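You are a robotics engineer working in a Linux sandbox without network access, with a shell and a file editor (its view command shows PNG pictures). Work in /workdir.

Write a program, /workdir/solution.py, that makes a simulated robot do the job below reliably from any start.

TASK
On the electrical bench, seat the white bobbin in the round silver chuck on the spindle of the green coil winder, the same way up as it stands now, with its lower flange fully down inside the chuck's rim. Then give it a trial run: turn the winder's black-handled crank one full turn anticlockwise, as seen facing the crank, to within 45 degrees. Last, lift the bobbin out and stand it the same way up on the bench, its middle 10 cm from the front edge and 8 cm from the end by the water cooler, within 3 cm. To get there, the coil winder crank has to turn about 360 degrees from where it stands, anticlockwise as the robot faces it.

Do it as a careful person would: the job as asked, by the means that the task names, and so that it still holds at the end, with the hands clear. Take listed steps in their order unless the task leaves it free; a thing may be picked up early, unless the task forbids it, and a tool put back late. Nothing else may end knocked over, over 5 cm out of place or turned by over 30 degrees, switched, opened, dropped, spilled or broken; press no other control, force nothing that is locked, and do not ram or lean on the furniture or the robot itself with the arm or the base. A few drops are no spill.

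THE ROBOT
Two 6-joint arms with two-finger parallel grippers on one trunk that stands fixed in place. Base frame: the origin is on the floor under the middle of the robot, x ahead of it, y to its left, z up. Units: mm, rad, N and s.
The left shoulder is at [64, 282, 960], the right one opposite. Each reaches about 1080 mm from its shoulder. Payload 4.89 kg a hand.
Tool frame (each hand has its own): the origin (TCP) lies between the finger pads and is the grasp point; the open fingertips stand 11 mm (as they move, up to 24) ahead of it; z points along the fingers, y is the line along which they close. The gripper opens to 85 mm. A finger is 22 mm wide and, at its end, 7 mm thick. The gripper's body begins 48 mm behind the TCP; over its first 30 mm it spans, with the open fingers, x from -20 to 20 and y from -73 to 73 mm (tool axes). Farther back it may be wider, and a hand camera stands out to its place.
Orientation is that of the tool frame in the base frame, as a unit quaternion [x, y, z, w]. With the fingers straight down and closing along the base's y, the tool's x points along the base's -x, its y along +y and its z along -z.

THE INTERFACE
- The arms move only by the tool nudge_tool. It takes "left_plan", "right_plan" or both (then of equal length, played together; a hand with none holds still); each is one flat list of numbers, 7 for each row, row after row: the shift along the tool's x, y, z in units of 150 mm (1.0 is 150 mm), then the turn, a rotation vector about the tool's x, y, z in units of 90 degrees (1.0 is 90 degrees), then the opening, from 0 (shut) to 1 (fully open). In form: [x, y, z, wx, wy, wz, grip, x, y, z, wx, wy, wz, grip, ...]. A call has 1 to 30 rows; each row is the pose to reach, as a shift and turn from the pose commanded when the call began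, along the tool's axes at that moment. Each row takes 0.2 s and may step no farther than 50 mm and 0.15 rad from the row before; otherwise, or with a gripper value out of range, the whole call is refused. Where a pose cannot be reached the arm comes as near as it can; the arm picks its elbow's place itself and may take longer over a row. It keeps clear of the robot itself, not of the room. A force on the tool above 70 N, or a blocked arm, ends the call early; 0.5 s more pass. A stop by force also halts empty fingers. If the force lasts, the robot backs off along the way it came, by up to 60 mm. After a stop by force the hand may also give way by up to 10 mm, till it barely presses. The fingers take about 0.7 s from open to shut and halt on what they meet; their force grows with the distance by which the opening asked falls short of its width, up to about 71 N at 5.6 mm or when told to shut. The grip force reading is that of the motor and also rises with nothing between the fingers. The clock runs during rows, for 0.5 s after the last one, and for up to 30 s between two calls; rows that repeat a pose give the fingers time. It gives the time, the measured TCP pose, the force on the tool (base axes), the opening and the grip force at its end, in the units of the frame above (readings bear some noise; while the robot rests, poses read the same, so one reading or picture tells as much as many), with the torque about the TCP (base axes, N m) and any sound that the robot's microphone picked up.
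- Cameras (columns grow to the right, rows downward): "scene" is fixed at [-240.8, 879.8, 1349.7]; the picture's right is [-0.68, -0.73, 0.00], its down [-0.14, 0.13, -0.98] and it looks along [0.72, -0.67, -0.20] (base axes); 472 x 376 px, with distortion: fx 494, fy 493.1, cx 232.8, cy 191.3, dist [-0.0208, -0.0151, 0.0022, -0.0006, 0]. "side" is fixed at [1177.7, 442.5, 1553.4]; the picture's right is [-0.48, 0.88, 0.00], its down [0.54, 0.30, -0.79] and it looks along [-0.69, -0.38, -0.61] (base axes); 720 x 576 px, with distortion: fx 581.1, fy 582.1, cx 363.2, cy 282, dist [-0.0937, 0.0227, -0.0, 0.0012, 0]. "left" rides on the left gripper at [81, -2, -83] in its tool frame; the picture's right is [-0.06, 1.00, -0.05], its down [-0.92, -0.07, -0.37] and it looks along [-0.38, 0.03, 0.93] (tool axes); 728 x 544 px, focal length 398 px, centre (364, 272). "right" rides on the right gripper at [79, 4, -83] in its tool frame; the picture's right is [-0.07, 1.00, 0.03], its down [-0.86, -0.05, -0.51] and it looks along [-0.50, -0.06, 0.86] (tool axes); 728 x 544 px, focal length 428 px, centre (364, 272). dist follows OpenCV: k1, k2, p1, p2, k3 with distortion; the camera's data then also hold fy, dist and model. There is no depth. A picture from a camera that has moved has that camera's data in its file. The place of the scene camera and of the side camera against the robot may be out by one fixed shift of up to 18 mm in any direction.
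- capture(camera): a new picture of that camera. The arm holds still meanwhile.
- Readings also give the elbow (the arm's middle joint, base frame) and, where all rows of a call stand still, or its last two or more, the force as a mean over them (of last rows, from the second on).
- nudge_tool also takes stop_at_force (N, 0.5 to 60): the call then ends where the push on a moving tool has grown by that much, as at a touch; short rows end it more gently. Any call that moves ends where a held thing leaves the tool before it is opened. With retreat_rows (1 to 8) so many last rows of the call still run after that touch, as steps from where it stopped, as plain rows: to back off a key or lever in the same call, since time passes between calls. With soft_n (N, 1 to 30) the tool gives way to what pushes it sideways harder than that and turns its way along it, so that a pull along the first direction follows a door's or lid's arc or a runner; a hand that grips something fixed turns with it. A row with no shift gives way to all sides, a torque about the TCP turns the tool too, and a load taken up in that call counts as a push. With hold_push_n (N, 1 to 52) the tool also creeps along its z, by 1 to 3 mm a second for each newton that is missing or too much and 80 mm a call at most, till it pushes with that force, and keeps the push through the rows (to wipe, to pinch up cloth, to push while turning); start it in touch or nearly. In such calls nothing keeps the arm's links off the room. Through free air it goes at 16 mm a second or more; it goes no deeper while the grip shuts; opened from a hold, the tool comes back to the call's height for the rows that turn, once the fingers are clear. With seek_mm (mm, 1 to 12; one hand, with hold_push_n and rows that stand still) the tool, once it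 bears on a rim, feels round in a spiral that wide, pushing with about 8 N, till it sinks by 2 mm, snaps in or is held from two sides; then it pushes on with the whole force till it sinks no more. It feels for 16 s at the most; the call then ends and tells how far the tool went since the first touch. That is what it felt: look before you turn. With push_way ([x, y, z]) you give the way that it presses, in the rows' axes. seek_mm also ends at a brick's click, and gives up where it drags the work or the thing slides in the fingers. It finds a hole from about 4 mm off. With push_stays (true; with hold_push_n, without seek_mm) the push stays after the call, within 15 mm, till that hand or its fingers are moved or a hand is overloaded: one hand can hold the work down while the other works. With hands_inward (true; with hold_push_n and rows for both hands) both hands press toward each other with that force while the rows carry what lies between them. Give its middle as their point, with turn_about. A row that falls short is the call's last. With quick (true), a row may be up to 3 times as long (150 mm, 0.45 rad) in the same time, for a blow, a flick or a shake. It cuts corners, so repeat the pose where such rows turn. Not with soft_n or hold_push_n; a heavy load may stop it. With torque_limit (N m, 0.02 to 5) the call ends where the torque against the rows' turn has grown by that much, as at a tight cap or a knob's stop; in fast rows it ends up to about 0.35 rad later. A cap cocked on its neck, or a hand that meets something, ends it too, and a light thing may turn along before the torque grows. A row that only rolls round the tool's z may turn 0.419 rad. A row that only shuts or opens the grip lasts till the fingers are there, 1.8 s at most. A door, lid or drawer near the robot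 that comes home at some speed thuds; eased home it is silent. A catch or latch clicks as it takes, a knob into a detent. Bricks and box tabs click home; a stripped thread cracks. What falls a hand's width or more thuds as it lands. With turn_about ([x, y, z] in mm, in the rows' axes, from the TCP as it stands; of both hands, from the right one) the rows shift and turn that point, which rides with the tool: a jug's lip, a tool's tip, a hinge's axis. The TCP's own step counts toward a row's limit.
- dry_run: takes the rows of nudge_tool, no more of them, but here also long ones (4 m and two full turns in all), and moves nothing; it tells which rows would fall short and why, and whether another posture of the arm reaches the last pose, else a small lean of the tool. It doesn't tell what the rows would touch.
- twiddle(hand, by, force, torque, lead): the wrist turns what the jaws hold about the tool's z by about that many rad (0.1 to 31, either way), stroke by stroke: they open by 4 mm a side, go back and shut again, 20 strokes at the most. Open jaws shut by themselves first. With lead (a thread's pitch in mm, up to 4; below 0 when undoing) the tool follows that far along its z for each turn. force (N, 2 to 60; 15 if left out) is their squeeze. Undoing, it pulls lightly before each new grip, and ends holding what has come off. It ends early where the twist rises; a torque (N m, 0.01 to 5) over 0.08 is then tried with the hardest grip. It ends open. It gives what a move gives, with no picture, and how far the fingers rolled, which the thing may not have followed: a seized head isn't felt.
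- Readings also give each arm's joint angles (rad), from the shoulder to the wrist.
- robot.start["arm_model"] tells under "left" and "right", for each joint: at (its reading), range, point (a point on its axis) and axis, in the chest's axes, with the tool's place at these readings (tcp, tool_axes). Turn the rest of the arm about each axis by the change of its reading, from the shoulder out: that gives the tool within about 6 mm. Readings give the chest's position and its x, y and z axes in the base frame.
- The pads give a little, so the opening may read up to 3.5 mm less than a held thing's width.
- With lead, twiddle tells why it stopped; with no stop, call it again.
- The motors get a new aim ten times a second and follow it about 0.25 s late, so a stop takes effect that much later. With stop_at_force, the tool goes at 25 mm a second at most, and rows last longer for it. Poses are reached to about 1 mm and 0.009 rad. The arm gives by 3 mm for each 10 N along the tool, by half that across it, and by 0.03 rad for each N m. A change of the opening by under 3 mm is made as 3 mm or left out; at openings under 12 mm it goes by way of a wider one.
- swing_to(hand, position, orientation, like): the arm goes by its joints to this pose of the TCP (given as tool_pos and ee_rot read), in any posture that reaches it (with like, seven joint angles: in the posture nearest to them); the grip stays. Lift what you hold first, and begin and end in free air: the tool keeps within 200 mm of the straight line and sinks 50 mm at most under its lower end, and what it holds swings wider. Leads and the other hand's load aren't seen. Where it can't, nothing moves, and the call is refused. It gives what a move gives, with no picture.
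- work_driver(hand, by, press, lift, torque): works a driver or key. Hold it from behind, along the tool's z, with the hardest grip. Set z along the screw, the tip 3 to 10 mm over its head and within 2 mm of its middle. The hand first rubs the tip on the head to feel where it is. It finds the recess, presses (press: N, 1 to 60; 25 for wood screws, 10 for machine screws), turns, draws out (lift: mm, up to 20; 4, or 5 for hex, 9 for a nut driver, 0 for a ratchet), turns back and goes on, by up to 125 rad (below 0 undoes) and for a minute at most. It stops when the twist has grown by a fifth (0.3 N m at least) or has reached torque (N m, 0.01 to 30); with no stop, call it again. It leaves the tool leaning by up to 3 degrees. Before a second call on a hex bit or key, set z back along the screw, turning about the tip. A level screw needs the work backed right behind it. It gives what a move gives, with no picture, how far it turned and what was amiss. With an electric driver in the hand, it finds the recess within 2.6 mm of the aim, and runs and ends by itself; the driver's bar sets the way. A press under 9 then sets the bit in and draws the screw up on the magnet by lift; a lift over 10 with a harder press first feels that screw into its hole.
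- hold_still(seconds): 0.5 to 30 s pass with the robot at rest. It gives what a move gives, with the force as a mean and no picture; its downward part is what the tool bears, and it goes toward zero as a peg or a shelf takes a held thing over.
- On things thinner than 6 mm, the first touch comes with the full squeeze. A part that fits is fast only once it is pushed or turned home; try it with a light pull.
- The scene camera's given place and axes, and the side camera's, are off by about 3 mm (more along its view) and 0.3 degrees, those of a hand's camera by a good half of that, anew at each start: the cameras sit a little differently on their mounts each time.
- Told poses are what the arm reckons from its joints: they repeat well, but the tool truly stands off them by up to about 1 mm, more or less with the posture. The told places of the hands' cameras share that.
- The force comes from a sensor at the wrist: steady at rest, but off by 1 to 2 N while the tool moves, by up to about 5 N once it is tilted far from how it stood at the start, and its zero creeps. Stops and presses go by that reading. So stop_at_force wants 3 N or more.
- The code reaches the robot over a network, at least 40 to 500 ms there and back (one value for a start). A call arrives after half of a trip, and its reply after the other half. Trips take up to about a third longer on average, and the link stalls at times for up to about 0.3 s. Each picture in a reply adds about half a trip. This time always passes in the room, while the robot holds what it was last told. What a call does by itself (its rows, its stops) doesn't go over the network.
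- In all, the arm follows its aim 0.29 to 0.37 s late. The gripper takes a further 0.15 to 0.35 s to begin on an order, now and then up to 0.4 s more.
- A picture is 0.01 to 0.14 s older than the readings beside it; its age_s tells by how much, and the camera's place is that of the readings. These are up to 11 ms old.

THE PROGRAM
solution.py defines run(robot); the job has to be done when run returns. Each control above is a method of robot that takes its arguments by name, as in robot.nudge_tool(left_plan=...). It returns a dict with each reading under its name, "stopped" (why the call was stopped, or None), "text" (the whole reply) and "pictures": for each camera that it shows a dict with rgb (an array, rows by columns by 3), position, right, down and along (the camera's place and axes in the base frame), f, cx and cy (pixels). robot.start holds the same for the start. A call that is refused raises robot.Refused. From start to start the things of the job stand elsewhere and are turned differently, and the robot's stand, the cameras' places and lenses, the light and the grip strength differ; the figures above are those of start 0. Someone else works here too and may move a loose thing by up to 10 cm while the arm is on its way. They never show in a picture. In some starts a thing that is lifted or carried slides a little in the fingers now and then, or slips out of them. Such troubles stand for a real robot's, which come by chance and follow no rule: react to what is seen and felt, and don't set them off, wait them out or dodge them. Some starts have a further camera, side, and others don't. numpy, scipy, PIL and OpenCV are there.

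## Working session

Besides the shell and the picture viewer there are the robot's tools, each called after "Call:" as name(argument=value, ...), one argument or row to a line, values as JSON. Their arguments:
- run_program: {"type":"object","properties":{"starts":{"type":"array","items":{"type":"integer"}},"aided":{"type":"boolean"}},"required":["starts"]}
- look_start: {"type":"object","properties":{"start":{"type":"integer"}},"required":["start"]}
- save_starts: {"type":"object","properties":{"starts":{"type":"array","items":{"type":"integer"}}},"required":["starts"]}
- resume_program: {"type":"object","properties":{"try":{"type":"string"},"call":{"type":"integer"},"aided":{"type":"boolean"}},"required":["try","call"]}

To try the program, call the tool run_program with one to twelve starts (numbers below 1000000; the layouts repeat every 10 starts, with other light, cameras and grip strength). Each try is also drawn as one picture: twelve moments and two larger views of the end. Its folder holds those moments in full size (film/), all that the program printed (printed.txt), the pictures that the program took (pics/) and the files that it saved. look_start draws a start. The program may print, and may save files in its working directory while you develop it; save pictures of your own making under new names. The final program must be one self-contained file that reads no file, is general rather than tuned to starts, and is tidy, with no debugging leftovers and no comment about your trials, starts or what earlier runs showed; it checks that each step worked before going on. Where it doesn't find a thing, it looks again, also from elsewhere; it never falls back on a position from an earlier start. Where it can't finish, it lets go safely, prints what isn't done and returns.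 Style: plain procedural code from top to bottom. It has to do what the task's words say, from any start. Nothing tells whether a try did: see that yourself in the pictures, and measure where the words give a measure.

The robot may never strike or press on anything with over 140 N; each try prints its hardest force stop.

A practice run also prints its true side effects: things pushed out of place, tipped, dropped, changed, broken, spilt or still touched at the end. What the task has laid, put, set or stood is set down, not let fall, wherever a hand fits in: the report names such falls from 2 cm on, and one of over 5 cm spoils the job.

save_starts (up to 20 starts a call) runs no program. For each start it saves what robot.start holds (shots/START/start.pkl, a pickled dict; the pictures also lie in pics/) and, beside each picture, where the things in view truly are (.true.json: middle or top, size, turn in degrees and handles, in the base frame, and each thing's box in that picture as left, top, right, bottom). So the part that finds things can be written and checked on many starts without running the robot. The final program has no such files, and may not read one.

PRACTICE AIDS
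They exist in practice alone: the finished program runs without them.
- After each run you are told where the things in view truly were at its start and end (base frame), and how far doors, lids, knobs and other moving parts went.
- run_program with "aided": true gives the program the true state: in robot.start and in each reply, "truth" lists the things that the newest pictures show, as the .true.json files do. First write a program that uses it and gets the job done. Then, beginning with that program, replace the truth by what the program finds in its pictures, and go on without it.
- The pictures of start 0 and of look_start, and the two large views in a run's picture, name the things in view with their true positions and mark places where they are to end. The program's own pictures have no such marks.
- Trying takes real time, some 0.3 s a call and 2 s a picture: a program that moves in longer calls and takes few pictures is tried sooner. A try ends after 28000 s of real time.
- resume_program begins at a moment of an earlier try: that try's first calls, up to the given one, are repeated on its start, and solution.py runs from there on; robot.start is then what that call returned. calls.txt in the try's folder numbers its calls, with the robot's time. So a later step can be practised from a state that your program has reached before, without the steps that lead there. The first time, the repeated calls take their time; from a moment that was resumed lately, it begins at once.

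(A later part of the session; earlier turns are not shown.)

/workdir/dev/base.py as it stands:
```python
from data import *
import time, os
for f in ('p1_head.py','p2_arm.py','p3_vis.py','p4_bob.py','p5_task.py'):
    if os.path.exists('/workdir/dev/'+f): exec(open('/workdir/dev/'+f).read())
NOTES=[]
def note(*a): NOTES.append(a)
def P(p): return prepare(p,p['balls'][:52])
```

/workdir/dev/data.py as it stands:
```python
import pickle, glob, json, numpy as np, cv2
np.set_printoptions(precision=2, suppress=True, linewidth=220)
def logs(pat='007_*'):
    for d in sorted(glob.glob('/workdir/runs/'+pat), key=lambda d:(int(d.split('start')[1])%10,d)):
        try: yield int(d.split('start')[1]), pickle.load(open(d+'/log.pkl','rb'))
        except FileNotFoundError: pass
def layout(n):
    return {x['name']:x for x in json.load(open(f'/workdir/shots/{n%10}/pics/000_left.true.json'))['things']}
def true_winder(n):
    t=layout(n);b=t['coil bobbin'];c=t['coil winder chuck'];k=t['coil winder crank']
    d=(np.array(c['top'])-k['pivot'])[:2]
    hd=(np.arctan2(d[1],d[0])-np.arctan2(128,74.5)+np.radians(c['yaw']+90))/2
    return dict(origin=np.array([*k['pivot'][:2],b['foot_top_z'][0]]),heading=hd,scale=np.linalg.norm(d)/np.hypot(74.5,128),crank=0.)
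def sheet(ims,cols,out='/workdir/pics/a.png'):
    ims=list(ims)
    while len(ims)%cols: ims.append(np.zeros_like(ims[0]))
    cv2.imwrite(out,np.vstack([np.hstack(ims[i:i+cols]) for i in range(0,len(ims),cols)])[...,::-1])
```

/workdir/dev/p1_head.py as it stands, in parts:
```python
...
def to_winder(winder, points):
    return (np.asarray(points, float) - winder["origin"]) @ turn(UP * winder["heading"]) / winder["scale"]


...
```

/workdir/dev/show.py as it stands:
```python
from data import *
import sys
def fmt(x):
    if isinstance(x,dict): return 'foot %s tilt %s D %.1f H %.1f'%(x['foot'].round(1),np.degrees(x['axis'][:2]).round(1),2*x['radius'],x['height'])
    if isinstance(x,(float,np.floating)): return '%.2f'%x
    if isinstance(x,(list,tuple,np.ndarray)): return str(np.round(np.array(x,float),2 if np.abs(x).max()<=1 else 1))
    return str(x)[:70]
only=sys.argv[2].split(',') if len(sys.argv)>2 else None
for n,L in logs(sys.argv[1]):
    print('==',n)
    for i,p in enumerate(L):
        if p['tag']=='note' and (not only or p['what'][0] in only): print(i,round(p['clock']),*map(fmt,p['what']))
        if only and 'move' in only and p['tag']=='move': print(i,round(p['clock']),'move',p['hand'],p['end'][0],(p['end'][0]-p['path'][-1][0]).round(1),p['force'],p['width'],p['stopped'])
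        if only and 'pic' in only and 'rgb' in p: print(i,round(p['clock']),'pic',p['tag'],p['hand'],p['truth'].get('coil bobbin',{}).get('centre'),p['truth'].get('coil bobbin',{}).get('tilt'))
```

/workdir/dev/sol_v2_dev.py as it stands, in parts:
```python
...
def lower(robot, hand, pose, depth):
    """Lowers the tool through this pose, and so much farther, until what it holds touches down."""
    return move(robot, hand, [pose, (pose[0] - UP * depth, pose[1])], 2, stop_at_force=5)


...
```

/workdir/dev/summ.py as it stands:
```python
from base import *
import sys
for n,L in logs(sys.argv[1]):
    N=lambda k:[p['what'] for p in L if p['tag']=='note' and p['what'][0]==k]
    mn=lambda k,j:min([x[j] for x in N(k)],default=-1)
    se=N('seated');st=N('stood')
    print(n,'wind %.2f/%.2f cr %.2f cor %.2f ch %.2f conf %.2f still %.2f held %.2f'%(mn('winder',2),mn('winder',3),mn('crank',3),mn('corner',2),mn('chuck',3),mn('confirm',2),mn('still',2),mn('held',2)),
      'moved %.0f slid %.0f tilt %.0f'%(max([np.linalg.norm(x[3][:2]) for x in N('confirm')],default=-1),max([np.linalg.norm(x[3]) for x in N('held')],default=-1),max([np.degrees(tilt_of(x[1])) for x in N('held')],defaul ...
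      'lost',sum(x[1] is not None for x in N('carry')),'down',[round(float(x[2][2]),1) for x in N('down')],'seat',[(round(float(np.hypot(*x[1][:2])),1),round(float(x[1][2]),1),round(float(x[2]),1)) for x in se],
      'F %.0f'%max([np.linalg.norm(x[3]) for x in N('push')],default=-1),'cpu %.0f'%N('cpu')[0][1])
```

Call:
run_program(
  starts=[130,131,132,133,134,135,136,137,138,139,143,147],
  aided=true,
)

```text
start 130: the program ran to its end; ended at 180 s after 100 calls; force stops 0; side effects: bobbin on the floor; picture: runs/015_start130/film.png
truly, at the start (base frame, mm): coil bobbin middle [783.0, 302.0, 929.0], turned -149.0 degrees; coil winder chuck top [814.0, 151.0, 958.0], turned -86.0 degrees; coil winder crank middle [720.0, 16.0, 1028.0], turned to -0.0 degrees (shut 0.0, open 360.0); cartridge fuse middle [683.0, 373.0, 944.0], turned -60.0 degrees; cartridge fuse middle [663.0, 467.0, 944.0], turned -86.0 degrees; cartridge fuse middle [659.0, 522.0, 944.0], turned -86.0 degrees; coil winder zero button middle [801.0, 22.0, 1058.0], slid to -0.0 (shut 0.0, open 4.0); cartridge fuse middle [655.0, 577.0, 944.0], turned -86.0 degrees
truly, at the end (base frame, mm): coil bobbin middle [402.0, 31.0, 27.0], turned 178.0 degrees; coil winder chuck top [814.0, 151.0, 958.0], turned -86.0 degrees; coil winder crank middle [720.0, 16.0, 1028.0], turned to 359.3 degrees (shut 0.0, open 360.0)
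truly, parts that move: coil winder crank turns from 0 (shut) to 360 (open) degrees: -0 at the start, -0 to 359.4 on the way, 359.3 at the end; coil winder zero button slides from 0 (shut) to 4 (open) mm: -0 at the start, -0 to -0 on the way, -0 at the end; coil winder spindle turns from 0 (shut) to 360 (open) degrees: -0 at the start, -0 to 1437.6 on the way, 1437.4 at the end; coil winder supply spool turns from 0 (shut) to 360 (open) degrees: 0 at the start, 0 to 712.7 on the way, 712.7 at the end; fuse tester test button slides from 0 (shut) to 4 (open) mm: -0 at the start, -0 to -0 on the way, -0 at the end; electrical bench pliers drawer slides from 0 (shut) to 348 (open) mm: 0 at the start, 0 to 0 on the way, 0 at the end; electrical bench bobbins drawer slides from 0 (shut) to 348 (open) mm: 0 at the start, 0 to 0 on the way, 0 at the end
Not done: stand the bobbin on the bench. Reason: the bobbin is not standing anywhere in sight

start 131: the program ran to its end; ended at 206 s after 93 calls; force stops 0; side effects: none; picture: runs/015_start131/film.png
truly, at the start (base frame, mm): coil bobbin middle [723.0, 106.0, 830.0], turned 111.0 degrees; coil winder chuck top [762.0, -44.0, 855.0], turned -142.0 degrees; coil winder crank middle [616.0, -42.0, 917.0], turned to -0.0 degrees (shut 0.0, open 360.0); coil winder zero button middle [661.0, -99.0, 943.0], slid to -0.0 (shut 0.0, open 4.0); cartridge fuse middle [879.0, 193.0, 843.0], turned -142.0 degrees; coil winder spindle middle [762.0, -44.0, 852.0], turned to -0.0 degrees (shut 0.0, open 360.0); cartridge fuse middle [919.0, 224.0, 843.0], turned -142.0 degrees; coil winder supply spool middle [831.0, -86.0, 852.0], turned to 0.0 degrees (shut 0.0, open 360.0); cartridge fuse middle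 [958.0, 255.0, 843.0], turned -142.0 degrees
truly, at the end (base frame, mm): coil bobbin middle [517.0, -61.0, 830.0], turned 22.0 degrees; coil winder chuck top [762.0, -44.0, 855.0], turned -142.0 degrees; coil winder crank middle [617.0, -42.0, 917.0], turned to 361.7 degrees (shut 0.0, open 360.0)
truly, parts that move: coil winder crank turns from 0 (shut) to 360 (open) degrees: -0 at the start, -0 to 361.7 on the way, 361.7 at the end; coil winder zero button slides from 0 (shut) to 4 (open) mm: -0 at the start, -0 to -0 on the way, -0 at the end; coil winder spindle turns from 0 (shut) to 360 (open) degrees: -0 at the start, -0 to 1446.9 on the way, 1446.9 at the end; coil winder supply spool turns from 0 (shut) to 360 (open) degrees: 0 at the start, 0 to 731.4 on the way, 731.4 at the end; fuse tester test button slides from 0 (shut) to 4 (open) mm: -0 at the start, -0 to -0 on the way, -0 at the end; electrical bench pliers drawer slides from 0 (shut) to 309 (open) mm: 48.2 at the start, 48.2 to 48.2 on the way, 48.2 at the end

start 132: the program ran to its end; ended at 197 s after 94 calls; force stops 0; side effects: none; picture: runs/015_start132/film.png
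truly, at the start (base frame, mm): coil bobbin middle [691.0, 143.0, 918.0], turned 74.0 degrees; coil winder chuck top [837.0, 83.0, 946.0], turned -89.0 degrees; coil winder crank middle [740.0, -45.0, 1014.0], turned to -0.0 degrees (shut 0.0, open 360.0); cartridge fuse middle [694.0, 298.0, 932.0], turned -64.0 degrees; coil winder zero button middle [819.0, -43.0, 1043.0], slid to -0.0 (shut 0.0, open 4.0); cartridge fuse middle [704.0, 396.0, 932.0], turned -89.0 degrees
truly, at the end (base frame, mm): coil bobbin middle [677.0, -154.0, 918.0], turned 76.0 degrees; coil winder chuck top [837.0, 83.0, 946.0], turned -89.0 degrees; coil winder crank middle [740.0, -45.0, 1014.0], turned to 359.9 degrees (shut 0.0, open 360.0)
truly, parts that move: coil winder crank turns from 0 (shut) to 360 (open) degrees: -0 at the start, -0 to 359.9 on the way, 359.9 at the end; coil winder zero button slides from 0 (shut) to 4 (open) mm: -0 at the start, -0 to -0 on the way, -0 at the end; coil winder spindle turns from 0 (shut) to 360 (open) degrees: -0 at the start, -0.1 to 1439.6 on the way, 1439.6 at the end; coil winder supply spool turns from 0 (shut) to 360 (open) degrees: 0 at the start, 0 to 581.9 on the way, 581.9 at the end; fuse tester test button slides from 0 (shut) to 4 (open) mm: -0 at the start, -0 to -0 on the way, -0 at the end; electrical bench pliers drawer slides from 0 (shut) to 340 (open) mm: 0 at the start, 0 to 0 on the way, 0 at the end; electrical bench bobbins drawer slides from 0 (shut) to 340 (open) mm: 0 at the start, 0 to 0 on the way, 0 at the end

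start 133: the program ran to its end; ended at 184 s after 92 calls; force stops 0; side effects: none; picture: runs/015_start133/film.png
truly, at the start (base frame, mm): coil bobbin middle [746.0, 114.0, 806.0], turned 136.0 degrees; coil winder chuck top [950.0, 101.0, 832.0], turned -84.0 degrees; coil winder crank middle [873.0, -19.0, 893.0], turned to -0.0 degrees (shut 0.0, open 360.0); electrical bench top top [925.0, 1080.0, 787.0], turned -84.0 degrees; coil winder zero button middle [943.0, -12.0, 918.0], slid to -0.0 (shut 0.0, open 4.0)
truly, at the end (base frame, mm): coil bobbin middle [833.0, -107.0, 806.0], turned 168.0 degrees; coil winder chuck top [950.0, 101.0, 832.0], turned -84.0 degrees; coil winder crank middle [873.0, -19.0, 893.0], turned to 358.7 degrees (shut 0.0, open 360.0); electrical bench top top [925.0, 1080.0, 787.0], turned -84.0 degrees
truly, parts that move: coil winder crank turns from 0 (shut) to 360 (open) degrees: -0 at the start, -0 to 358.7 on the way, 358.7 at the end; coil winder zero button slides from 0 (shut) to 4 (open) mm: -0 at the start, -0 to -0 on the way, -0 at the end; coil winder spindle turns from 0 (shut) to 360 (open) degrees: -0 at the start, -0.1 to 1434.7 on the way, 1434.7 at the end; coil winder supply spool turns from 0 (shut) to 360 (open) degrees: 0 at the start, 0 to 684.3 on the way, 684.3 at the end; fuse tester test button slides from 0 (shut) to 4 (open) mm: -0 at the start, -0 to -0 on the way, -0 at the end; electrical bench pliers drawer slides from 0 (shut) to 303 (open) mm: 48.1 at the start, 48.1 to 48.1 on the way, 48.1 at the end; electrical bench bobbins drawer slides from 0 (shut) to 303 (open) mm: 0 at the start, 0 to 0 on the way, 0 at the end

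start 134: the program ran to its end; ended at 222 s after 105 calls; force stops 0; side effects: none; picture: runs/015_start134/film.png
truly, at the start (base frame, mm): coil bobbin middle [682.0, 184.0, 830.0], turned 106.0 degrees; coil winder chuck top [828.0, 101.0, 855.0], turned -89.0 degrees; coil winder crank middle [738.0, -16.0, 918.0], turned to -0.0 degrees (shut 0.0, open 360.0); cartridge fuse middle [709.0, 307.0, 844.0], turned -125.0 degrees; cartridge fuse middle [709.0, 390.0, 844.0], turned -89.0 degrees; coil winder zero button middle [810.0, -15.0, 945.0], slid to -0.0 (shut 0.0, open 4.0); cartridge fuse middle [708.0, 443.0, 844.0], turned -89.0 degrees; coil winder spindle middle [828.0, 101.0, 853.0], turned to -0.0 degrees (shut 0.0, open 360.0); cartridge fuse middle [708.0, 496.0, 844.0], turned -89.0 degrees
truly, at the end (base frame, mm): coil bobbin middle [685.0, -109.0, 830.0], turned 128.0 degrees; coil winder chuck top [828.0, 101.0, 855.0], turned -89.0 degrees; coil winder crank middle [738.0, -16.0, 918.0], turned to 360.9 degrees (shut 0.0, open 360.0)
truly, parts that move: coil winder crank turns from 0 (shut) to 360 (open) degrees: -0 at the start, -0 to 360.9 on the way, 360.9 at the end; coil winder zero button slides from 0 (shut) to 4 (open) mm: -0 at the start, -0 to -0 on the way, -0 at the end; coil winder spindle turns from 0 (shut) to 360 (open) degrees: -0 at the start, -0 to 1443.4 on the way, 1443.4 at the end; coil winder supply spool turns from 0 (shut) to 360 (open) degrees: 0 at the start, 0 to 410.7 on the way, 410.7 at the end; fuse tester test button slides from 0 (shut) to 4 (open) mm: -0 at the start, -0 to -0 on the way, -0 at the end; electrical bench pliers drawer slides from 0 (shut) to 313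 (open) mm: 59.9 at the start, 59.9 to 59.9 on the way, 59.9 at the end; electrical bench bobbins drawer slides from 0 (shut) to 313 (open) mm: 0 at the start, 0 to 0 on the way, 0 at the end

start 135: the program ran to its end; ended at 173 s after 92 calls; force stops 0; side effects: none; picture: runs/015_start135/film.png
truly, at the start (base frame, mm): coil bobbin middle [663.0, 110.0, 914.0], turned 94.0 degrees; coil winder chuck top [818.0, -51.0, 943.0], turned -95.0 degrees; coil winder crank middle [707.0, -168.0, 1011.0], turned to -0.0 degrees (shut 0.0, open 360.0); coil winder zero button middle [786.0, -174.0, 1040.0], slid to -0.0 (shut 0.0, open 4.0); cartridge fuse middle [714.0, 222.0, 929.0], turned -95.0 degrees; cartridge fuse middle [719.0, 277.0, 929.0], turned -95.0 degrees; cartridge fuse middle [723.0, 332.0, 929.0], turned -95.0 degrees
truly, at the end (base frame, mm): coil bobbin middle [634.0, -271.0, 914.0], turned 96.0 degrees; coil winder chuck top [818.0, -51.0, 943.0], turned -95.0 degrees; coil winder crank middle [707.0, -167.0, 1011.0], turned to 360.6 degrees (shut 0.0, open 360.0)
truly, parts that move: coil winder crank turns from 0 (shut) to 360 (open) degrees: -0 at the start, -0 to 360.6 on the way, 360.6 at the end; coil winder zero button slides from 0 (shut) to 4 (open) mm: -0 at the start, -0 to -0 on the way, -0 at the end; coil winder spindle turns from 0 (shut) to 360 (open) degrees: -0 at the start, -0 to 1442.4 on the way, 1442.4 at the end; coil winder supply spool turns from 0 (shut) to 360 (open) degrees: 0 at the start, 0 to 665.3 on the way, 665.3 at the end; fuse tester test button slides from 0 (shut) to 4 (open) mm: -0 at the start, -0 to -0 on the way, -0 at the end; electrical bench pliers drawer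 slides from 0 (shut) to 341 (open) mm: 0 at the start, 0 to 0 on the way, 0 at the end; electrical bench bobbins drawer slides from 0 (shut) to 341 (open) mm: 0 at the start, 0 to 0 on the way, 0 at the end

start 136: the program ran to its end; ended at 180 s after 92 calls; force stops 0; side effects: none; picture: runs/015_start136/film.png
truly, at the start (base frame, mm): coil bobbin middle [652.0, 62.0, 846.0], turned 10.0 degrees; coil winder chuck top [839.0, 33.0, 872.0], turned -89.0 degrees; coil winder crank middle [750.0, -85.0, 935.0], turned to -0.0 degrees (shut 0.0, open 360.0); cartridge fuse middle [722.0, 230.0, 859.0], turned -115.0 degrees; cartridge fuse middle [716.0, 321.0, 859.0], turned -89.0 degrees; coil winder zero button middle [823.0, -83.0, 961.0], slid to -0.0 (shut 0.0, open 4.0); cartridge fuse middle [715.0, 372.0, 859.0], turned -89.0 degrees; coil winder spindle middle [839.0, 33.0, 870.0], turned to -0.0 degrees (shut 0.0, open 360.0); cartridge fuse middle [714.0, 424.0, 859.0], turned -89.0 degrees
truly, at the end (base frame, mm): coil bobbin middle [703.0, -179.0, 846.0], turned 59.0 degrees; coil winder chuck top [839.0, 33.0, 872.0], turned -89.0 degrees; coil winder crank middle [750.0, -85.0, 935.0], turned to 359.9 degrees (shut 0.0, open 360.0)
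truly, parts that move: coil winder crank turns from 0 (shut) to 360 (open) degrees: -0 at the start, -0.5 to 359.9 on the way, 359.9 at the end; coil winder zero button slides from 0 (shut) to 4 (open) mm: -0 at the start, -0 to -0 on the way, -0 at the end; coil winder spindle turns from 0 (shut) to 360 (open) degrees: -0 at the start, -2.1 to 1439.5 on the way, 1439.5 at the end; coil winder supply spool turns from 0 (shut) to 360 (open) degrees: 0 at the start, 0 to 644.5 on the way, 644.5 at the end; fuse tester test button slides from 0 (shut) to 4 (open) mm: -0 at the start, -0 to -0 on the way, -0 at the end; electrical bench pliers drawer slides from 0 (shut) to 313 (open) mm: 0 at the start, 0 to 0 on the way, 0 at the end; electrical bench bobbins drawer slides from 0 (shut) to 313 (open) mm: 0 at the start, 0 to 0 on the way, 0 at the end

start 137: the program ran to its end; ended at 197 s after 92 calls; force stops 0; side effects: none; picture: runs/015_start137/film.png
truly, at the start (base frame, mm): coil bobbin middle [721.0, 265.0, 847.0], turned 128.0 degrees; coil winder chuck top [807.0, 141.0, 872.0], turned -86.0 degrees; coil winder crank middle [722.0, 19.0, 935.0], turned to -0.0 degrees (shut 0.0, open 360.0); cartridge fuse middle [672.0, 426.0, 861.0], turned -86.0 degrees; cartridge fuse middle [659.0, 349.0, 861.0], turned -67.0 degrees; cartridge fuse middle [669.0, 478.0, 861.0], turned -86.0 degrees; cartridge fuse middle [665.0, 529.0, 861.0], turned -86.0 degrees; coil winder zero button middle [795.0, 24.0, 962.0], slid to -0.0 (shut 0.0, open 4.0); fuse tester test button middle [812.0, 493.0, 869.0], slid to -0.0 (shut 0.0, open 4.0); coil winder spindle middle [807.0, 141.0, 870.0], turned to -0.0 degrees (shut 0.0, open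 360.0); electrical bench pliers drawer middle [665.0, 423.0, 698.0], slid to 60.2 (shut 0.0, open 315.0); coil winder supply spool middle [882.0, 175.0, 869.0], turned to 0.0 degrees (shut 0.0, open 360.0)
truly, at the end (base frame, mm): coil bobbin middle [676.0, -79.0, 847.0], turned -150.0 degrees; coil winder chuck top [807.0, 141.0, 872.0], turned -86.0 degrees; coil winder crank middle [722.0, 18.0, 935.0], turned to 356.1 degrees (shut 0.0, open 360.0)
truly, parts that move: coil winder crank turns from 0 (shut) to 360 (open) degrees: -0 at the start, -0.3 to 356.1 on the way, 356.1 at the end; coil winder zero button slides from 0 (shut) to 4 (open) mm: -0 at the start, -0 to -0 on the way, -0 at the end; fuse tester test button slides from 0 (shut) to 4 (open) mm: -0 at the start, -0 to -0 on the way, -0 at the end; coil winder spindle turns from 0 (shut) to 360 (open) degrees: -0 at the start, -1 to 1424.3 on the way, 1424.3 at the end; electrical bench pliers drawer slides from 0 (shut) to 315 (open) mm: 60.2 at the start, 60.2 to 60.2 on the way, 60.2 at the end; coil winder supply spool turns from 0 (shut) to 360 (open) degrees: 0 at the start, 0 to 541.5 on the way, 541.5 at the end; electrical bench bobbins drawer slides from 0 (shut) to 315 (open) mm: 0 at the start, 0 to 0 on the way, 0 at the end

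start 138: the program ran to its end; ended at 182 s after 92 calls; force stops 0; side effects: none; picture: runs/015_start138/film.png
truly, at the start (base frame, mm): coil bobbin middle [613.0, 185.0, 923.0], turned -139.0 degrees; coil winder chuck top [829.0, 36.0, 951.0], turned -92.0 degrees; coil winder crank middle [723.0, -86.0, 1020.0], turned to -0.0 degrees (shut 0.0, open 360.0); cartridge fuse middle [712.0, 306.0, 939.0], turned -92.0 degrees; cartridge fuse middle [714.0, 361.0, 939.0], turned -92.0 degrees
truly, at the end (base frame, mm): coil bobbin middle [656.0, -191.0, 923.0], turned -95.0 degrees; coil winder chuck top [829.0, 36.0, 951.0], turned -92.0 degrees; coil winder crank middle [723.0, -85.0, 1020.0], turned to 363.0 degrees (shut 0.0, open 360.0)
truly, parts that move: coil winder crank turns from 0 (shut) to 360 (open) degrees: -0 at the start, -0 to 363 on the way, 363 at the end; coil winder spindle turns from 0 (shut) to 360 (open) degrees: -0 at the start, -0.1 to 1451.9 on the way, 1451.9 at the end; coil winder supply spool turns from 0 (shut) to 360 (open) degrees: 0 at the start, 0 to 691.2 on the way, 691.2 at the end; coil winder zero button slides from 0 (shut) to 4 (open) mm: -0 at the start, -0 to -0 on the way, -0 at the end; fuse tester test button slides from 0 (shut) to 4 (open) mm: -0 at the start, -0 to -0 on the way, -0 at the end; electrical bench pliers drawer slides from 0 (shut) to 343 (open) mm: 30.6 at the start, 30.6 to 30.6 on the way, 30.6 at the end; electrical bench bobbins drawer slides from 0 (shut) to 343 (open) mm: 62.5 at the start, 62.5 to 62.5 on the way, 62.5 at the end

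start 139: the program ran to its end; ended at 186 s after 93 calls; force stops 0; side effects: none; picture: runs/015_start139/film.png
truly, at the start (base frame, mm): coil bobbin middle [605.0, -104.0, 906.0], turned -122.0 degrees; coil winder chuck top [840.0, -70.0, 934.0], turned -96.0 degrees; coil winder crank middle [729.0, -183.0, 1001.0], turned to -0.0 degrees (shut 0.0, open 360.0); cartridge fuse middle [725.0, 174.0, 920.0], turned -125.0 degrees; coil winder zero button middle [806.0, -191.0, 1030.0], slid to -0.0 (shut 0.0, open 4.0); cartridge fuse middle [749.0, 254.0, 920.0], turned -96.0 degrees; cartridge fuse middle [754.0, 307.0, 920.0], turned -96.0 degrees
truly, at the end (base frame, mm): coil bobbin middle [651.0, -278.0, 906.0], turned -81.0 degrees; coil winder chuck top [840.0, -70.0, 934.0], turned -96.0 degrees; coil winder crank middle [729.0, -181.0, 1001.0], turned to 363.8 degrees (shut 0.0, open 360.0)
truly, parts that move: coil winder crank turns from 0 (shut) to 360 (open) degrees: -0 at the start, -0 to 363.8 on the way, 363.8 at the end; coil winder zero button slides from 0 (shut) to 4 (open) mm: -0 at the start, -0 to -0 on the way, -0 at the end; coil winder spindle turns from 0 (shut) to 360 (open) degrees: -0 at the start, -0 to 1455.1 on the way, 1455.1 at the end; coil winder supply spool turns from 0 (shut) to 360 (open) degrees: 0 at the start, 0 to 568 on the way, 568 at the end; fuse tester test button slides from 0 (shut) to 4 (open) mm: -0 at the start, -0 to -0 on the way, -0 at the end; electrical bench pliers drawer slides from 0 (shut) to 336 (open) mm: 0 at the start, 0 to 0 on the way, 0 at the end

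start 143: the program ran to its end; ended at 190 s after 92 calls; force stops 0; side effects: none; picture: runs/015_start143/film.png
truly, at the start (base frame, mm): coil bobbin middle [746.0, 114.0, 806.0], turned 136.0 degrees; coil winder chuck top [950.0, 102.0, 832.0], turned -84.0 degrees; coil winder crank middle [873.0, -18.0, 893.0], turned to -0.0 degrees (shut 0.0, open 360.0); cartridge fuse middle [815.0, 323.0, 821.0], turned -84.0 degrees; cartridge fuse middle [810.0, 371.0, 821.0], turned -84.0 degrees; cartridge fuse middle [805.0, 419.0, 821.0], turned -84.0 degrees
truly, at the end (base frame, mm): coil bobbin middle [835.0, -108.0, 806.0], turned 170.0 degrees; coil winder chuck top [950.0, 102.0, 832.0], turned -84.0 degrees; coil winder crank middle [872.0, -17.0, 893.0], turned to 362.7 degrees (shut 0.0, open 360.0)
truly, parts that move: coil winder crank turns from 0 (shut) to 360 (open) degrees: -0 at the start, -0 to 362.7 on the way, 362.7 at the end; coil winder spindle turns from 0 (shut) to 360 (open) degrees: -0 at the start, -0 to 1450.8 on the way, 1450.8 at the end; coil winder supply spool turns from 0 (shut) to 360 (open) degrees: 0 at the start, 0 to 651.3 on the way, 651.3 at the end; coil winder zero button slides from 0 (shut) to 4 (open) mm: -0 at the start, -0 to -0 on the way, -0 at the end; fuse tester test button slides from 0 (shut) to 4 (open) mm: -0 at the start, -0 to -0 on the way, -0 at the end; electrical bench pliers drawer slides from 0 (shut) to 303 (open) mm: 48.1 at the start, 48.1 to 48.1 on the way, 48.1 at the end; electrical bench bobbins drawer slides from 0 (shut) to 303 (open) mm: 0 at the start, 0 to 0 on the way, 0 at the end

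start 147: the program ran to its end; ended at 184 s after 92 calls; force stops 0; side effects: none; picture: runs/015_start147/film.png
truly, at the start (base frame, mm): coil bobbin middle [721.0, 265.0, 847.0], turned 128.0 degrees; coil winder chuck top [807.0, 141.0, 872.0], turned -86.0 degrees; coil winder crank middle [722.0, 19.0, 935.0], turned to -0.0 degrees (shut 0.0, open 360.0); cartridge fuse middle [659.0, 349.0, 861.0], turned -67.0 degrees; cartridge fuse middle [672.0, 426.0, 861.0], turned -86.0 degrees; coil winder zero button middle [795.0, 24.0, 962.0], slid to -0.0 (shut 0.0, open 4.0); cartridge fuse middle [669.0, 478.0, 861.0], turned -86.0 degrees; coil winder spindle middle [807.0, 141.0, 870.0], turned to -0.0 degrees (shut 0.0, open 360.0)
truly, at the end (base frame, mm): coil bobbin middle [677.0, -76.0, 847.0], turned -150.0 degrees; coil winder chuck top [807.0, 141.0, 872.0], turned -86.0 degrees; coil winder crank middle [722.0, 19.0, 935.0], turned to 359.8 degrees (shut 0.0, open 360.0)
truly, parts that move: coil winder crank turns from 0 (shut) to 360 (open) degrees: -0 at the start, -0 to 359.8 on the way, 359.8 at the end; coil winder zero button slides from 0 (shut) to 4 (open) mm: -0 at the start, -0 to -0 on the way, -0 at the end; coil winder spindle turns from 0 (shut) to 360 (open) degrees: -0 at the start, -0.1 to 1439 on the way, 1439 at the end; coil winder supply spool turns from 0 (shut) to 360 (open) degrees: 0 at the start, 0 to 639.4 on the way, 639.4 at the end; fuse tester test button slides from 0 (shut) to 4 (open) mm: -0 at the start, -0 to -0 on the way, -0 at the end; electrical bench pliers drawer slides from 0 (shut) to 315 (open) mm: 60.2 at the start, 60.2 to 60.2 on the way, 60.2 at the end;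 electrical bench bobbins drawer slides from 0 (shut) to 315 (open) mm: 0 at the start, 0 to 0 on the way, 0 at the end
```

```bash
cd /workdir/dev; python summ.py '015*'; python show.py '015_start130' confirm,still,held,grip,carry,down,seated,stood,bobbin,move,pic | tail -60
```

```text
130 wind 0.92/0.84 cr 0.78 cor 1.00 ch 0.91 conf 0.97 still 0.76 held 0.96 moved 4 slid 2 tilt 0 lost 1 down [1.9] seat [(0.2, 3.0, 0.7)] F 25 cpu 7
131 wind 0.91/0.87 cr 1.00 cor 1.00 ch 0.93 conf 0.94 still 0.81 held 0.98 moved 2 slid 2 tilt 1 lost 0 down [2.1, 2.0] seat [(1.1, 2.0, 0.3)] F 14 cpu 6
132 wind 0.96/0.77 cr 0.88 cor 1.00 ch 0.80 conf 0.92 still 0.75 held 0.97 moved 1 slid 23 tilt 0 lost 0 down [1.0, 1.4] seat [(0.8, 2.5, 0.6)] F 26 cpu 6
133 wind 0.90/0.88 cr 1.00 cor 1.00 ch 0.79 conf 0.91 still 0.72 held 0.92 moved 1 slid 2 tilt 1 lost 0 down [1.7, -0.4] seat [(1.1, 2.5, 0.2)] F 29 cpu 6
143 wind 1.00/0.83 cr 0.85 cor 1.00 ch 0.86 conf 0.97 still 0.87 held 0.97 moved 1 slid 21 tilt 2 lost 0 down [1.7, 1.0] seat [(0.2, 1.8, 0.3)] F 23 cpu 6
134 wind 0.80/0.84 cr 0.97 cor 1.00 ch 0.97 conf 0.95 still 0.70 held 0.95 moved 2 slid 2 tilt 1 lost 1 down [2.3, -3.3] seat [(0.2, 3.3, 0.7)] F 16 cpu 7
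135 wind 0.87/0.83 cr 0.97 cor 1.00 ch 0.81 conf 0.97 still 0.85 held 0.88 moved 1 slid 1 tilt 1 lost 0 down [1.7, 2.2] seat [(0.5, 1.7, 0.2)] F 11 cpu 6
136 wind 0.86/0.88 cr 0.75 cor 1.00 ch 0.92 conf 0.97 still 0.79 held 0.97 moved 5 slid 15 tilt 1 lost 0 down [2.7, 5.9] seat [(0.9, 3.6, 0.9)] F 9 cpu 6
137 wind 0.93/0.85 cr 1.00 cor 1.00 ch 0.96 conf 0.97 still 0.75 held 1.00 moved 4 slid 4 tilt 4 lost 0 down [1.5, 2.3] seat [(0.3, 2.9, 0.7)] F 17 cpu 6
147 wind 0.97/0.86 cr 1.00 cor 1.00 ch 0.86 conf 0.97 still 0.77 held 0.93 moved 2 slid 2 tilt 2 lost 0 down [2.7, 0.3] seat [(0.4, 3.1, 0.4)] F 19 cpu 6
138 wind 0.99/0.87 cr 1.00 cor 1.00 ch 0.87 conf 0.91 still 0.77 held 0.90 moved 1 slid 2 tilt 1 lost 0 down [2.3, 1.4] seat [(0.9, 2.4, 0.5)] F 13 cpu 6
139 wind 0.99/0.89 cr 1.00 cor 0.97 ch 0.93 conf 0.95 still 0.86 held 0.92 moved 7 slid 2 tilt 0 lost 0 down [1.6, -0.4] seat [(0.7, 2.3, 0.5)] F 23 cpu 6
64 87 move left [679.3  40.2 955.1] [-0.4  0.1  0.4] [-0.7, -1.6, -0.6] 36.0 None
65 92 move left [681.2  13.9 947.4] [-0.5  6.6  0.1] [-4.7, 16.9, 1.6] 23.1 None
67 94 move left [682.9 -11.4 954.1] [-0.4  6.7 -3.5] [-3.3, 17.8, 0.4] 23.1 None
69 95 move left [682.9 -11.5 954.1] [ 0.  -0.1  0. ] [4.1, -2.1, 0.7] 23.1 None
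70 102 move left [688.6 -14.6 947.5] [0.2 0.2 0.1] [-1.2, -0.9, 0.0] 36.4 None
71 107 move left [690.4 -36.5 968.9] [ 0.4  4.5 -7.1] [-1.7, 8.6, -14.1] 22.8 None
73 109 move left [690.8 -44.4 999.1] [ 0.5  0.8 -8.3] [-0.5, 3.1, -25.1] 22.8 None
75 110 move left [690.8 -44.4 999.8] [0.  0.  0.7] [-3.3, 4.3, -8.3] 22.8 None
76 118 move left [690.3 -44.6 997.6] [ 0.   0.6 -1. ] [-0.2, -1.9, 0.2] 36.0 None
77 123 move left [ 689.4  -35.7 1028.5] [-0.1 -3.1 -8.1] [-6.5, -6.3, -17.7] 22.8 None
79 125 move left [ 687.8  -13.4 1049.9] [-0.1 -5.9 -5. ] [-3.8, -12.4, -11.8] 22.8 None
81 127 move left [ 685.8   12.6 1056.5] [-0.5 -6.7 -1.9] [-3.2, -13.2, -4.4] 22.8 None
83 128 move left [ 685.8   12.6 1056.5] [0. 0. 0.] [-2.1, 2.3, -0.3] 22.8 None
84 132 move left [ 653.1   34.3 1092.5] [ 0.1  0.1 -0.2] [-1.3, 0.5, 0.7] 36.0 None
85 134 move left [ 655.9   23.8 1148.4] [-0.4 -0.2  0.7] [-0.9, 0.8, -0.2] 85.0 None
86 134 pic check_crank left [813.0, 151.0, 981.0] 0
88 137 move left [ 831.5  187.5 1084.2] [-0.6  0.5 -1.3] [-0.4, -0.3, -0.8] 76.3 None
89 137 pic measure_bobbin left [813.0, 151.0, 981.0] 0
90 139 move left [ 783.4  136.6 1085.7] [ 0.3 -0.5  0.2] [-0.7, 1.6, -0.8] 76.3 None
91 139 pic measure_bobbin left [813.0, 151.0, 981.0] 0
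92 139 bobbin foot [813.3 150.3 960.1] tilt [ 0.3 -0.4] D 58.6 H 42.4 [0.98 0.98 0.22 0.28 0.  ]
93 139 confirm foot [811.4 151.  962.8] tilt [ 0.6 -0.2] D 58.0 H 42.3 0.97 [-0.15 -0.25 -0.01]
94 141 move left [ 808.9  154.4 1036.6] [-0.   0.6  0.7] [-1.2, -0.2, -0.7] 76.3 None
95 141 pic pick_up left [813.0, 151.0, 981.0] 0
96 141 still foot [811.9 150.4 962.6] tilt [ 0.5 -0.1] D 58.0 H 42.3 0.93 [ 0.56 -0.57 -0.27]
97 143 move left [ 812.3  150.3 1000.6] [ 0.5 -0.5 -0.5] [-0.8, 0.5, -0.5] 76.3 None
98 143 pic pick_up left [813.0, 151.0, 981.0] 0
99 143 still foot [811.6 150.5 962.6] tilt [0.  0.2] D 58.0 H 42.6 0.78 [ 0.2  -0.45 -0.26]
100 146 grip 57.00 70.40
101 149 move left [671.8 141.6 972.8] [ 13.3 244.1   5.6] [-0.6, 0.2, -1.2] 45.5 stopped in row 14 (left hand): the held thing left the tool; the commanded pose is now the measured one
102 149 carry stopped in row 14 (left hand): the held thing left the tool; the comma
103 153 move left [ 666.4  147.6 1041.9] [ 0.2 -0.3 -0.5] [-0.3, 1.2, -1.0] 76.6 None
104 153 pic put_bobbin left [402.0, 31.0, 27.0] 90
105 153 bobbin foot [795.1  91.1 952.2] tilt [-2.4 -2.8] D 58.0 H 42.2 [0.   0.   0.   0.27 0.  ]
106 156 move left [ 474.9  233.  1352.6] [0.1 0.3 0.8] [-1.1, 0.9, -0.5] 85.0 None
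107 159 move right [ 470.5  -69.7 1367.3] [ 0.3 -0.   0.2] [0.3, 0.0, 0.1] 85.0 None
108 159 pic overlook left [402.0, 31.0, 27.0] 90
109 159 pic overlook right [402.0, 31.0, 27.0] 90
110 159 bobbin foot [784.5 165.9 959.4] tilt [-1.7  3.5] D 58.7 H 42.4 [0.41 0.49 0.5  0.15 0.32]
111 159 bobbin foot [682.5 629.1 906.7] tilt [-0.2  1.2] D 57.8 H 42.3 [0.29 0.38 0.29 0.15 0.2 ]
112 162 move left [ 567.1  370.1 1367.4] [-0.4  0.2 -0.6] [-0.3, 0.4, -0.6] 85.0 None
113 164 move right [ 528.6   41.9 1408.8] [-0.6  0.5 -0.2] [0.6, 0.0, 0.2] 85.0 None
114 164 pic overlook left [402.0, 31.0, 27.0] 90
115 164 pic overlook right [402.0, 31.0, 27.0] 90
116 164 bobbin foot [796.2 164.3 958.1] tilt [1.3 0.9] D 57.8 H 42.2 [0.31 0.45 0.36 0.41 0.25]
117 164 bobbin foot [897.5 503.1 907.1] tilt [-2.8  2.2] D 57.9 H 42.2 [0.4  0.38 0.41 0.28 0.5 ]
118 167 move left [ 550.4  135.2 1384.2] [ 0.3 -0.6  0.1] [-0.1, 1.5, -0.1] 85.0 None
119 169 move right [ 556.7 -170.2 1392.3] [0.4 0.3 0.7] [0.1, -0.3, 0.2] 85.0 None
120 169 pic overlook left [402.0, 31.0, 27.0] 90
121 169 pic overlook right [402.0, 31.0, 27.0] 90
122 169 bobbin foot [794.7 152.6 958.3] tilt [-0.7 -1.5] D 57.8 H 42.2 [0.35 0.45 0.   0.   0.  ]
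123 169 bobbin foot [790.1 130.8 956.5] tilt [-3.5  0.3] D 57.9 H 42.1 [0.52 0.59 0.56 0.32 0.27]
124 172 move left [ 678.4  245.8 1375.4] [-0.8 -0.1  0.2] [-0.4, 0.9, -0.8] 85.0 None
125 174 move right [ 662.3  -62.1 1399.1] [-0.7  0.  -0. ] [0.7, 0.0, 0.2] 85.0 None
126 174 pic overlook left [402.0, 31.0, 27.0] 90
127 174 pic overlook right [402.0, 31.0, 27.0] 90
128 174 bobbin foot [802.9 157.3 958. ] tilt [-1.  0.] D 57.7 H 42.2 [0.5  0.5  0.28 0.33 0.25]
129 174 bobbin foot [799.4 135.  957.8] tilt [ 0.7 -1. ] D 57.7 H 42.2 [0.34 0.43 0.42 0.52 0.37]
130 177 move left [ 370.   399.2 1287.9] [ 0.  -0.8  0.7] [0.0, 0.4, -0.8] 85.0 None
131 180 move right [ 372.  -400.8 1286.3] [ 2.  -0.8 -0.9] [0.0, 0.3, -0.5] 85.0 None
```

View /workdir/runs/015_start130/film.png

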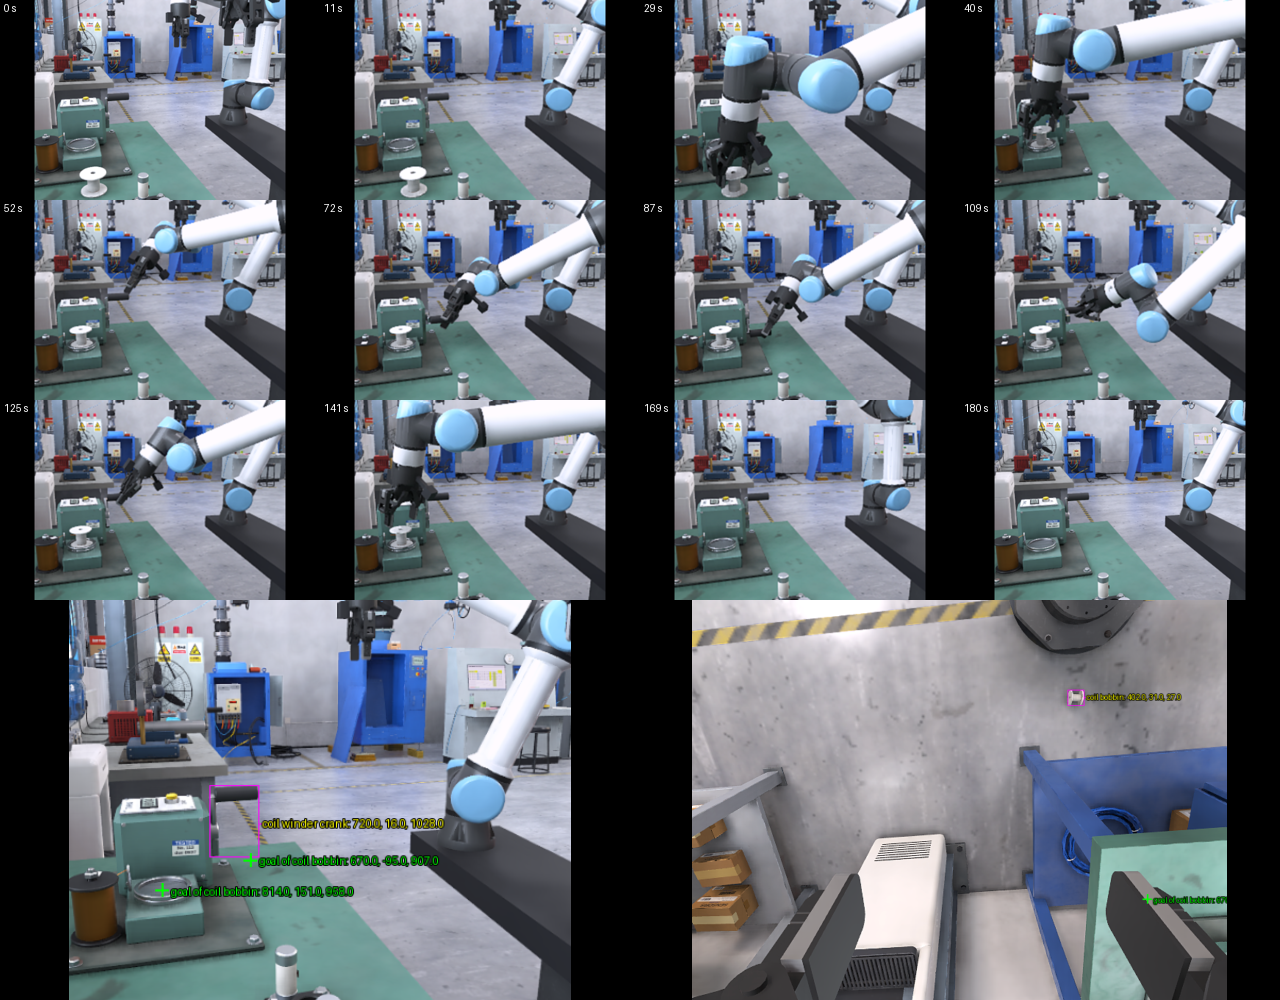

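```bash
cd /workdir/dev; cat > slips.py <<'E'
from base import *
import sys
for pat in sys.argv[1:]:
  for n,L in logs(pat):
    for i,p in enumerate(L):
        if p['tag']=='move' and p['stopped'] and 'left the tool' in p['stopped']:
            T=true_winder(n)
            nxt=next(q for q in L[i:] if 'rgb' in q); prv=[q for q in L[:i] if 'rgb' in q][-1]
            b=nxt['truth'].get('coil bobbin',{}); a=prv['truth'].get('coil bobbin',{})
            print('==',pat,n,i,p['stopped'][:40],'scale %.2f'%T['scale'])
            print('  from',to_winder(T,a['centre']).round(),'hand stopped at',to_winder(T,p['end'][0]).round(),'lean %.0f'%np.degrees(np.arccos(-p['end'][1][2,2])),'bobbin now',to_winder(T,b['centre']).round() if b else None,b.get('tilt'))
            print('  ',[l for l in p['text'].split('\n') if 'sound' in l.lower() or 'thud' in l.lower()], [l for l in L[i+2]['text'].split('\n') if 'sound' in l.lower() or 'thud' in l.lower()])
E
python slips.py '011*' '012*' '013*' '015*'
```

```text
== 012* 25 31 stopped in row 9 (left hand): the held t scale 0.98
  from [-97. 277.  22.] hand stopped at [-17. 210.  68.] lean 22 bobbin now [-64. 240.  27.] 11
   [] []
== 015* 130 101 stopped in row 14 (left hand): the held  scale 1.00
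  from [ 74. 128.  74.] hand stopped at [-67. 128.  66.] lean 14 bobbin now [-343.   36. -878.] 90
   [] []
== 015* 134 101 stopped in row 28 (left hand): the held  scale 0.91
  from [ 75. 127.  74.] hand stopped at [-130.   12.   73.] lean 14 bobbin now [-122.   22.   23.] 0
   [] []
```

```bash
cd /workdir/dev; python show.py '015_start132' held,grip,down; python show.py '015_start143' held,grip,down;  python show.py '015_start136' held,grip,down; python - <<'E'
from base import *
for pat in ('012*','013*','015*'):
  for n,L in logs(pat):
    for i,p in enumerate(L):
        if p['tag']=='note' and p['what'][0]=='held' and np.linalg.norm(p['what'][3])>6:
            q=L[i-1]; print(pat,n,i,'tool axes',(q['pose'][1].T@p['what'][3]).round(1),'world',p['what'][3].round(1),'width',q['width'],2*q['st']['radius'])
E
```

```text
== 132
28 33 grip 55.40 19.40
32 38 held foot [836.   82.6 993.8] tilt [-0.1  0.1] D 57.7 H 43.3 1.00 [-0.82 -0.69 -0.95]
35 41 held foot [836.5  82.7 958. ] tilt [-0.2  0.1] D 57.7 H 43.4 1.00 [ 0.26  0.29 -0.22]
37 44 down stopped in row 11 (left hand): the force on the tool changed by as muc [ 0.38 -0.01  1.  ] [0.  0.3 0.7]
100 164 grip 57.10 24.10
104 174 held foot [ 684.4 -156.1  895.4] tilt [-0.1 -0. ] D 57.7 H 42.8 0.97 [  6.7  -1.  -21.5]
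107 176 held foot [ 678.7 -154.5  904.3] tilt [-0.2  0. ] D 57.7 H 43.3 0.99 [ 0.89 -0.06 -0.76]
110 178 held foot [ 676.7 -154.1  907.8] tilt [ 0.2 -0.2] D 57.7 H 43.3 0.99 [-0.28  0.14  0.34]
112 182 down stopped in row 11 (left hand): the force on the tool changed by as muc [0.5 0.1 1.4] [-1.3  0.5  0.9]
== 143
28 31 grip 50.00 45.30
32 36 held foot [946.  102.5 881.9] tilt [-1.4  1.3] D 50.0 H 36.8 0.99 [-0.83 -0.23 -0.8 ]
35 39 held foot [947.4 103.1 848.6] tilt [-0.1 -0.4] D 50.0 H 36.8 0.99 [ 0.09 -0.04  0.36]
37 42 down stopped in row 11 (left hand): the force on the tool changed by as muc [0.3 0.3 1.7] [0.6 1.1 1.5]
100 159 grip 48.20 45.10
104 168 held foot [ 828.  -109.1  795.9] tilt [-0.4 -0.1] D 50.0 H 36.7 0.99 [ -4.2  -1.  -20.4]
107 170 held foot [ 832.2 -108.5  803.9] tilt [0.1 0.2] D 50.0 H 36.8 0.97 [ 0.27 -0.15 -0.24]
109 173 down stopped in row 12 (left hand): the force on the tool changed by as muc [ 0.5 -0.3  1. ] [0.9 0.5 1.1]
== 136
28 29 grip 50.40 22.00
32 34 held foot [837.3  36.  897.9] tilt [-0.9  0.3] D 51.1 H 39.3 0.98 [ 0.38  0.33 -0.17]
35 36 held foot [837.5  34.7 885.6] tilt [0.  0.4] D 51.1 H 39.2 0.97 [-0.15 -0.34  0.2 ]
37 39 down stopped in row 11 (left hand): the force on the tool changed by as muc [ 0.4 -0.2  2.7] [-0.1  1.6  1. ]
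100 151 grip 49.90 20.90
104 160 held foot [ 699.7 -181.1  835. ] tilt [0.1 0.6] D 51.1 H 38.8 1.00 [ -1.7  -0.7 -14.8]
107 162 held foot [ 700.9 -180.8  836.4] tilt [-0.1  0. ] D 51.1 H 39.1 1.00 [ 0.33 -0.15 -0.27]
109 165 down stopped in row 9 (left hand): the force on the tool changed by as much [0.  0.4 5.9] [-0.7  0.7  0.7]Traceback (most recent call last):
  File "<stdin>", line 6, in <module>
KeyError: 'radius'
```

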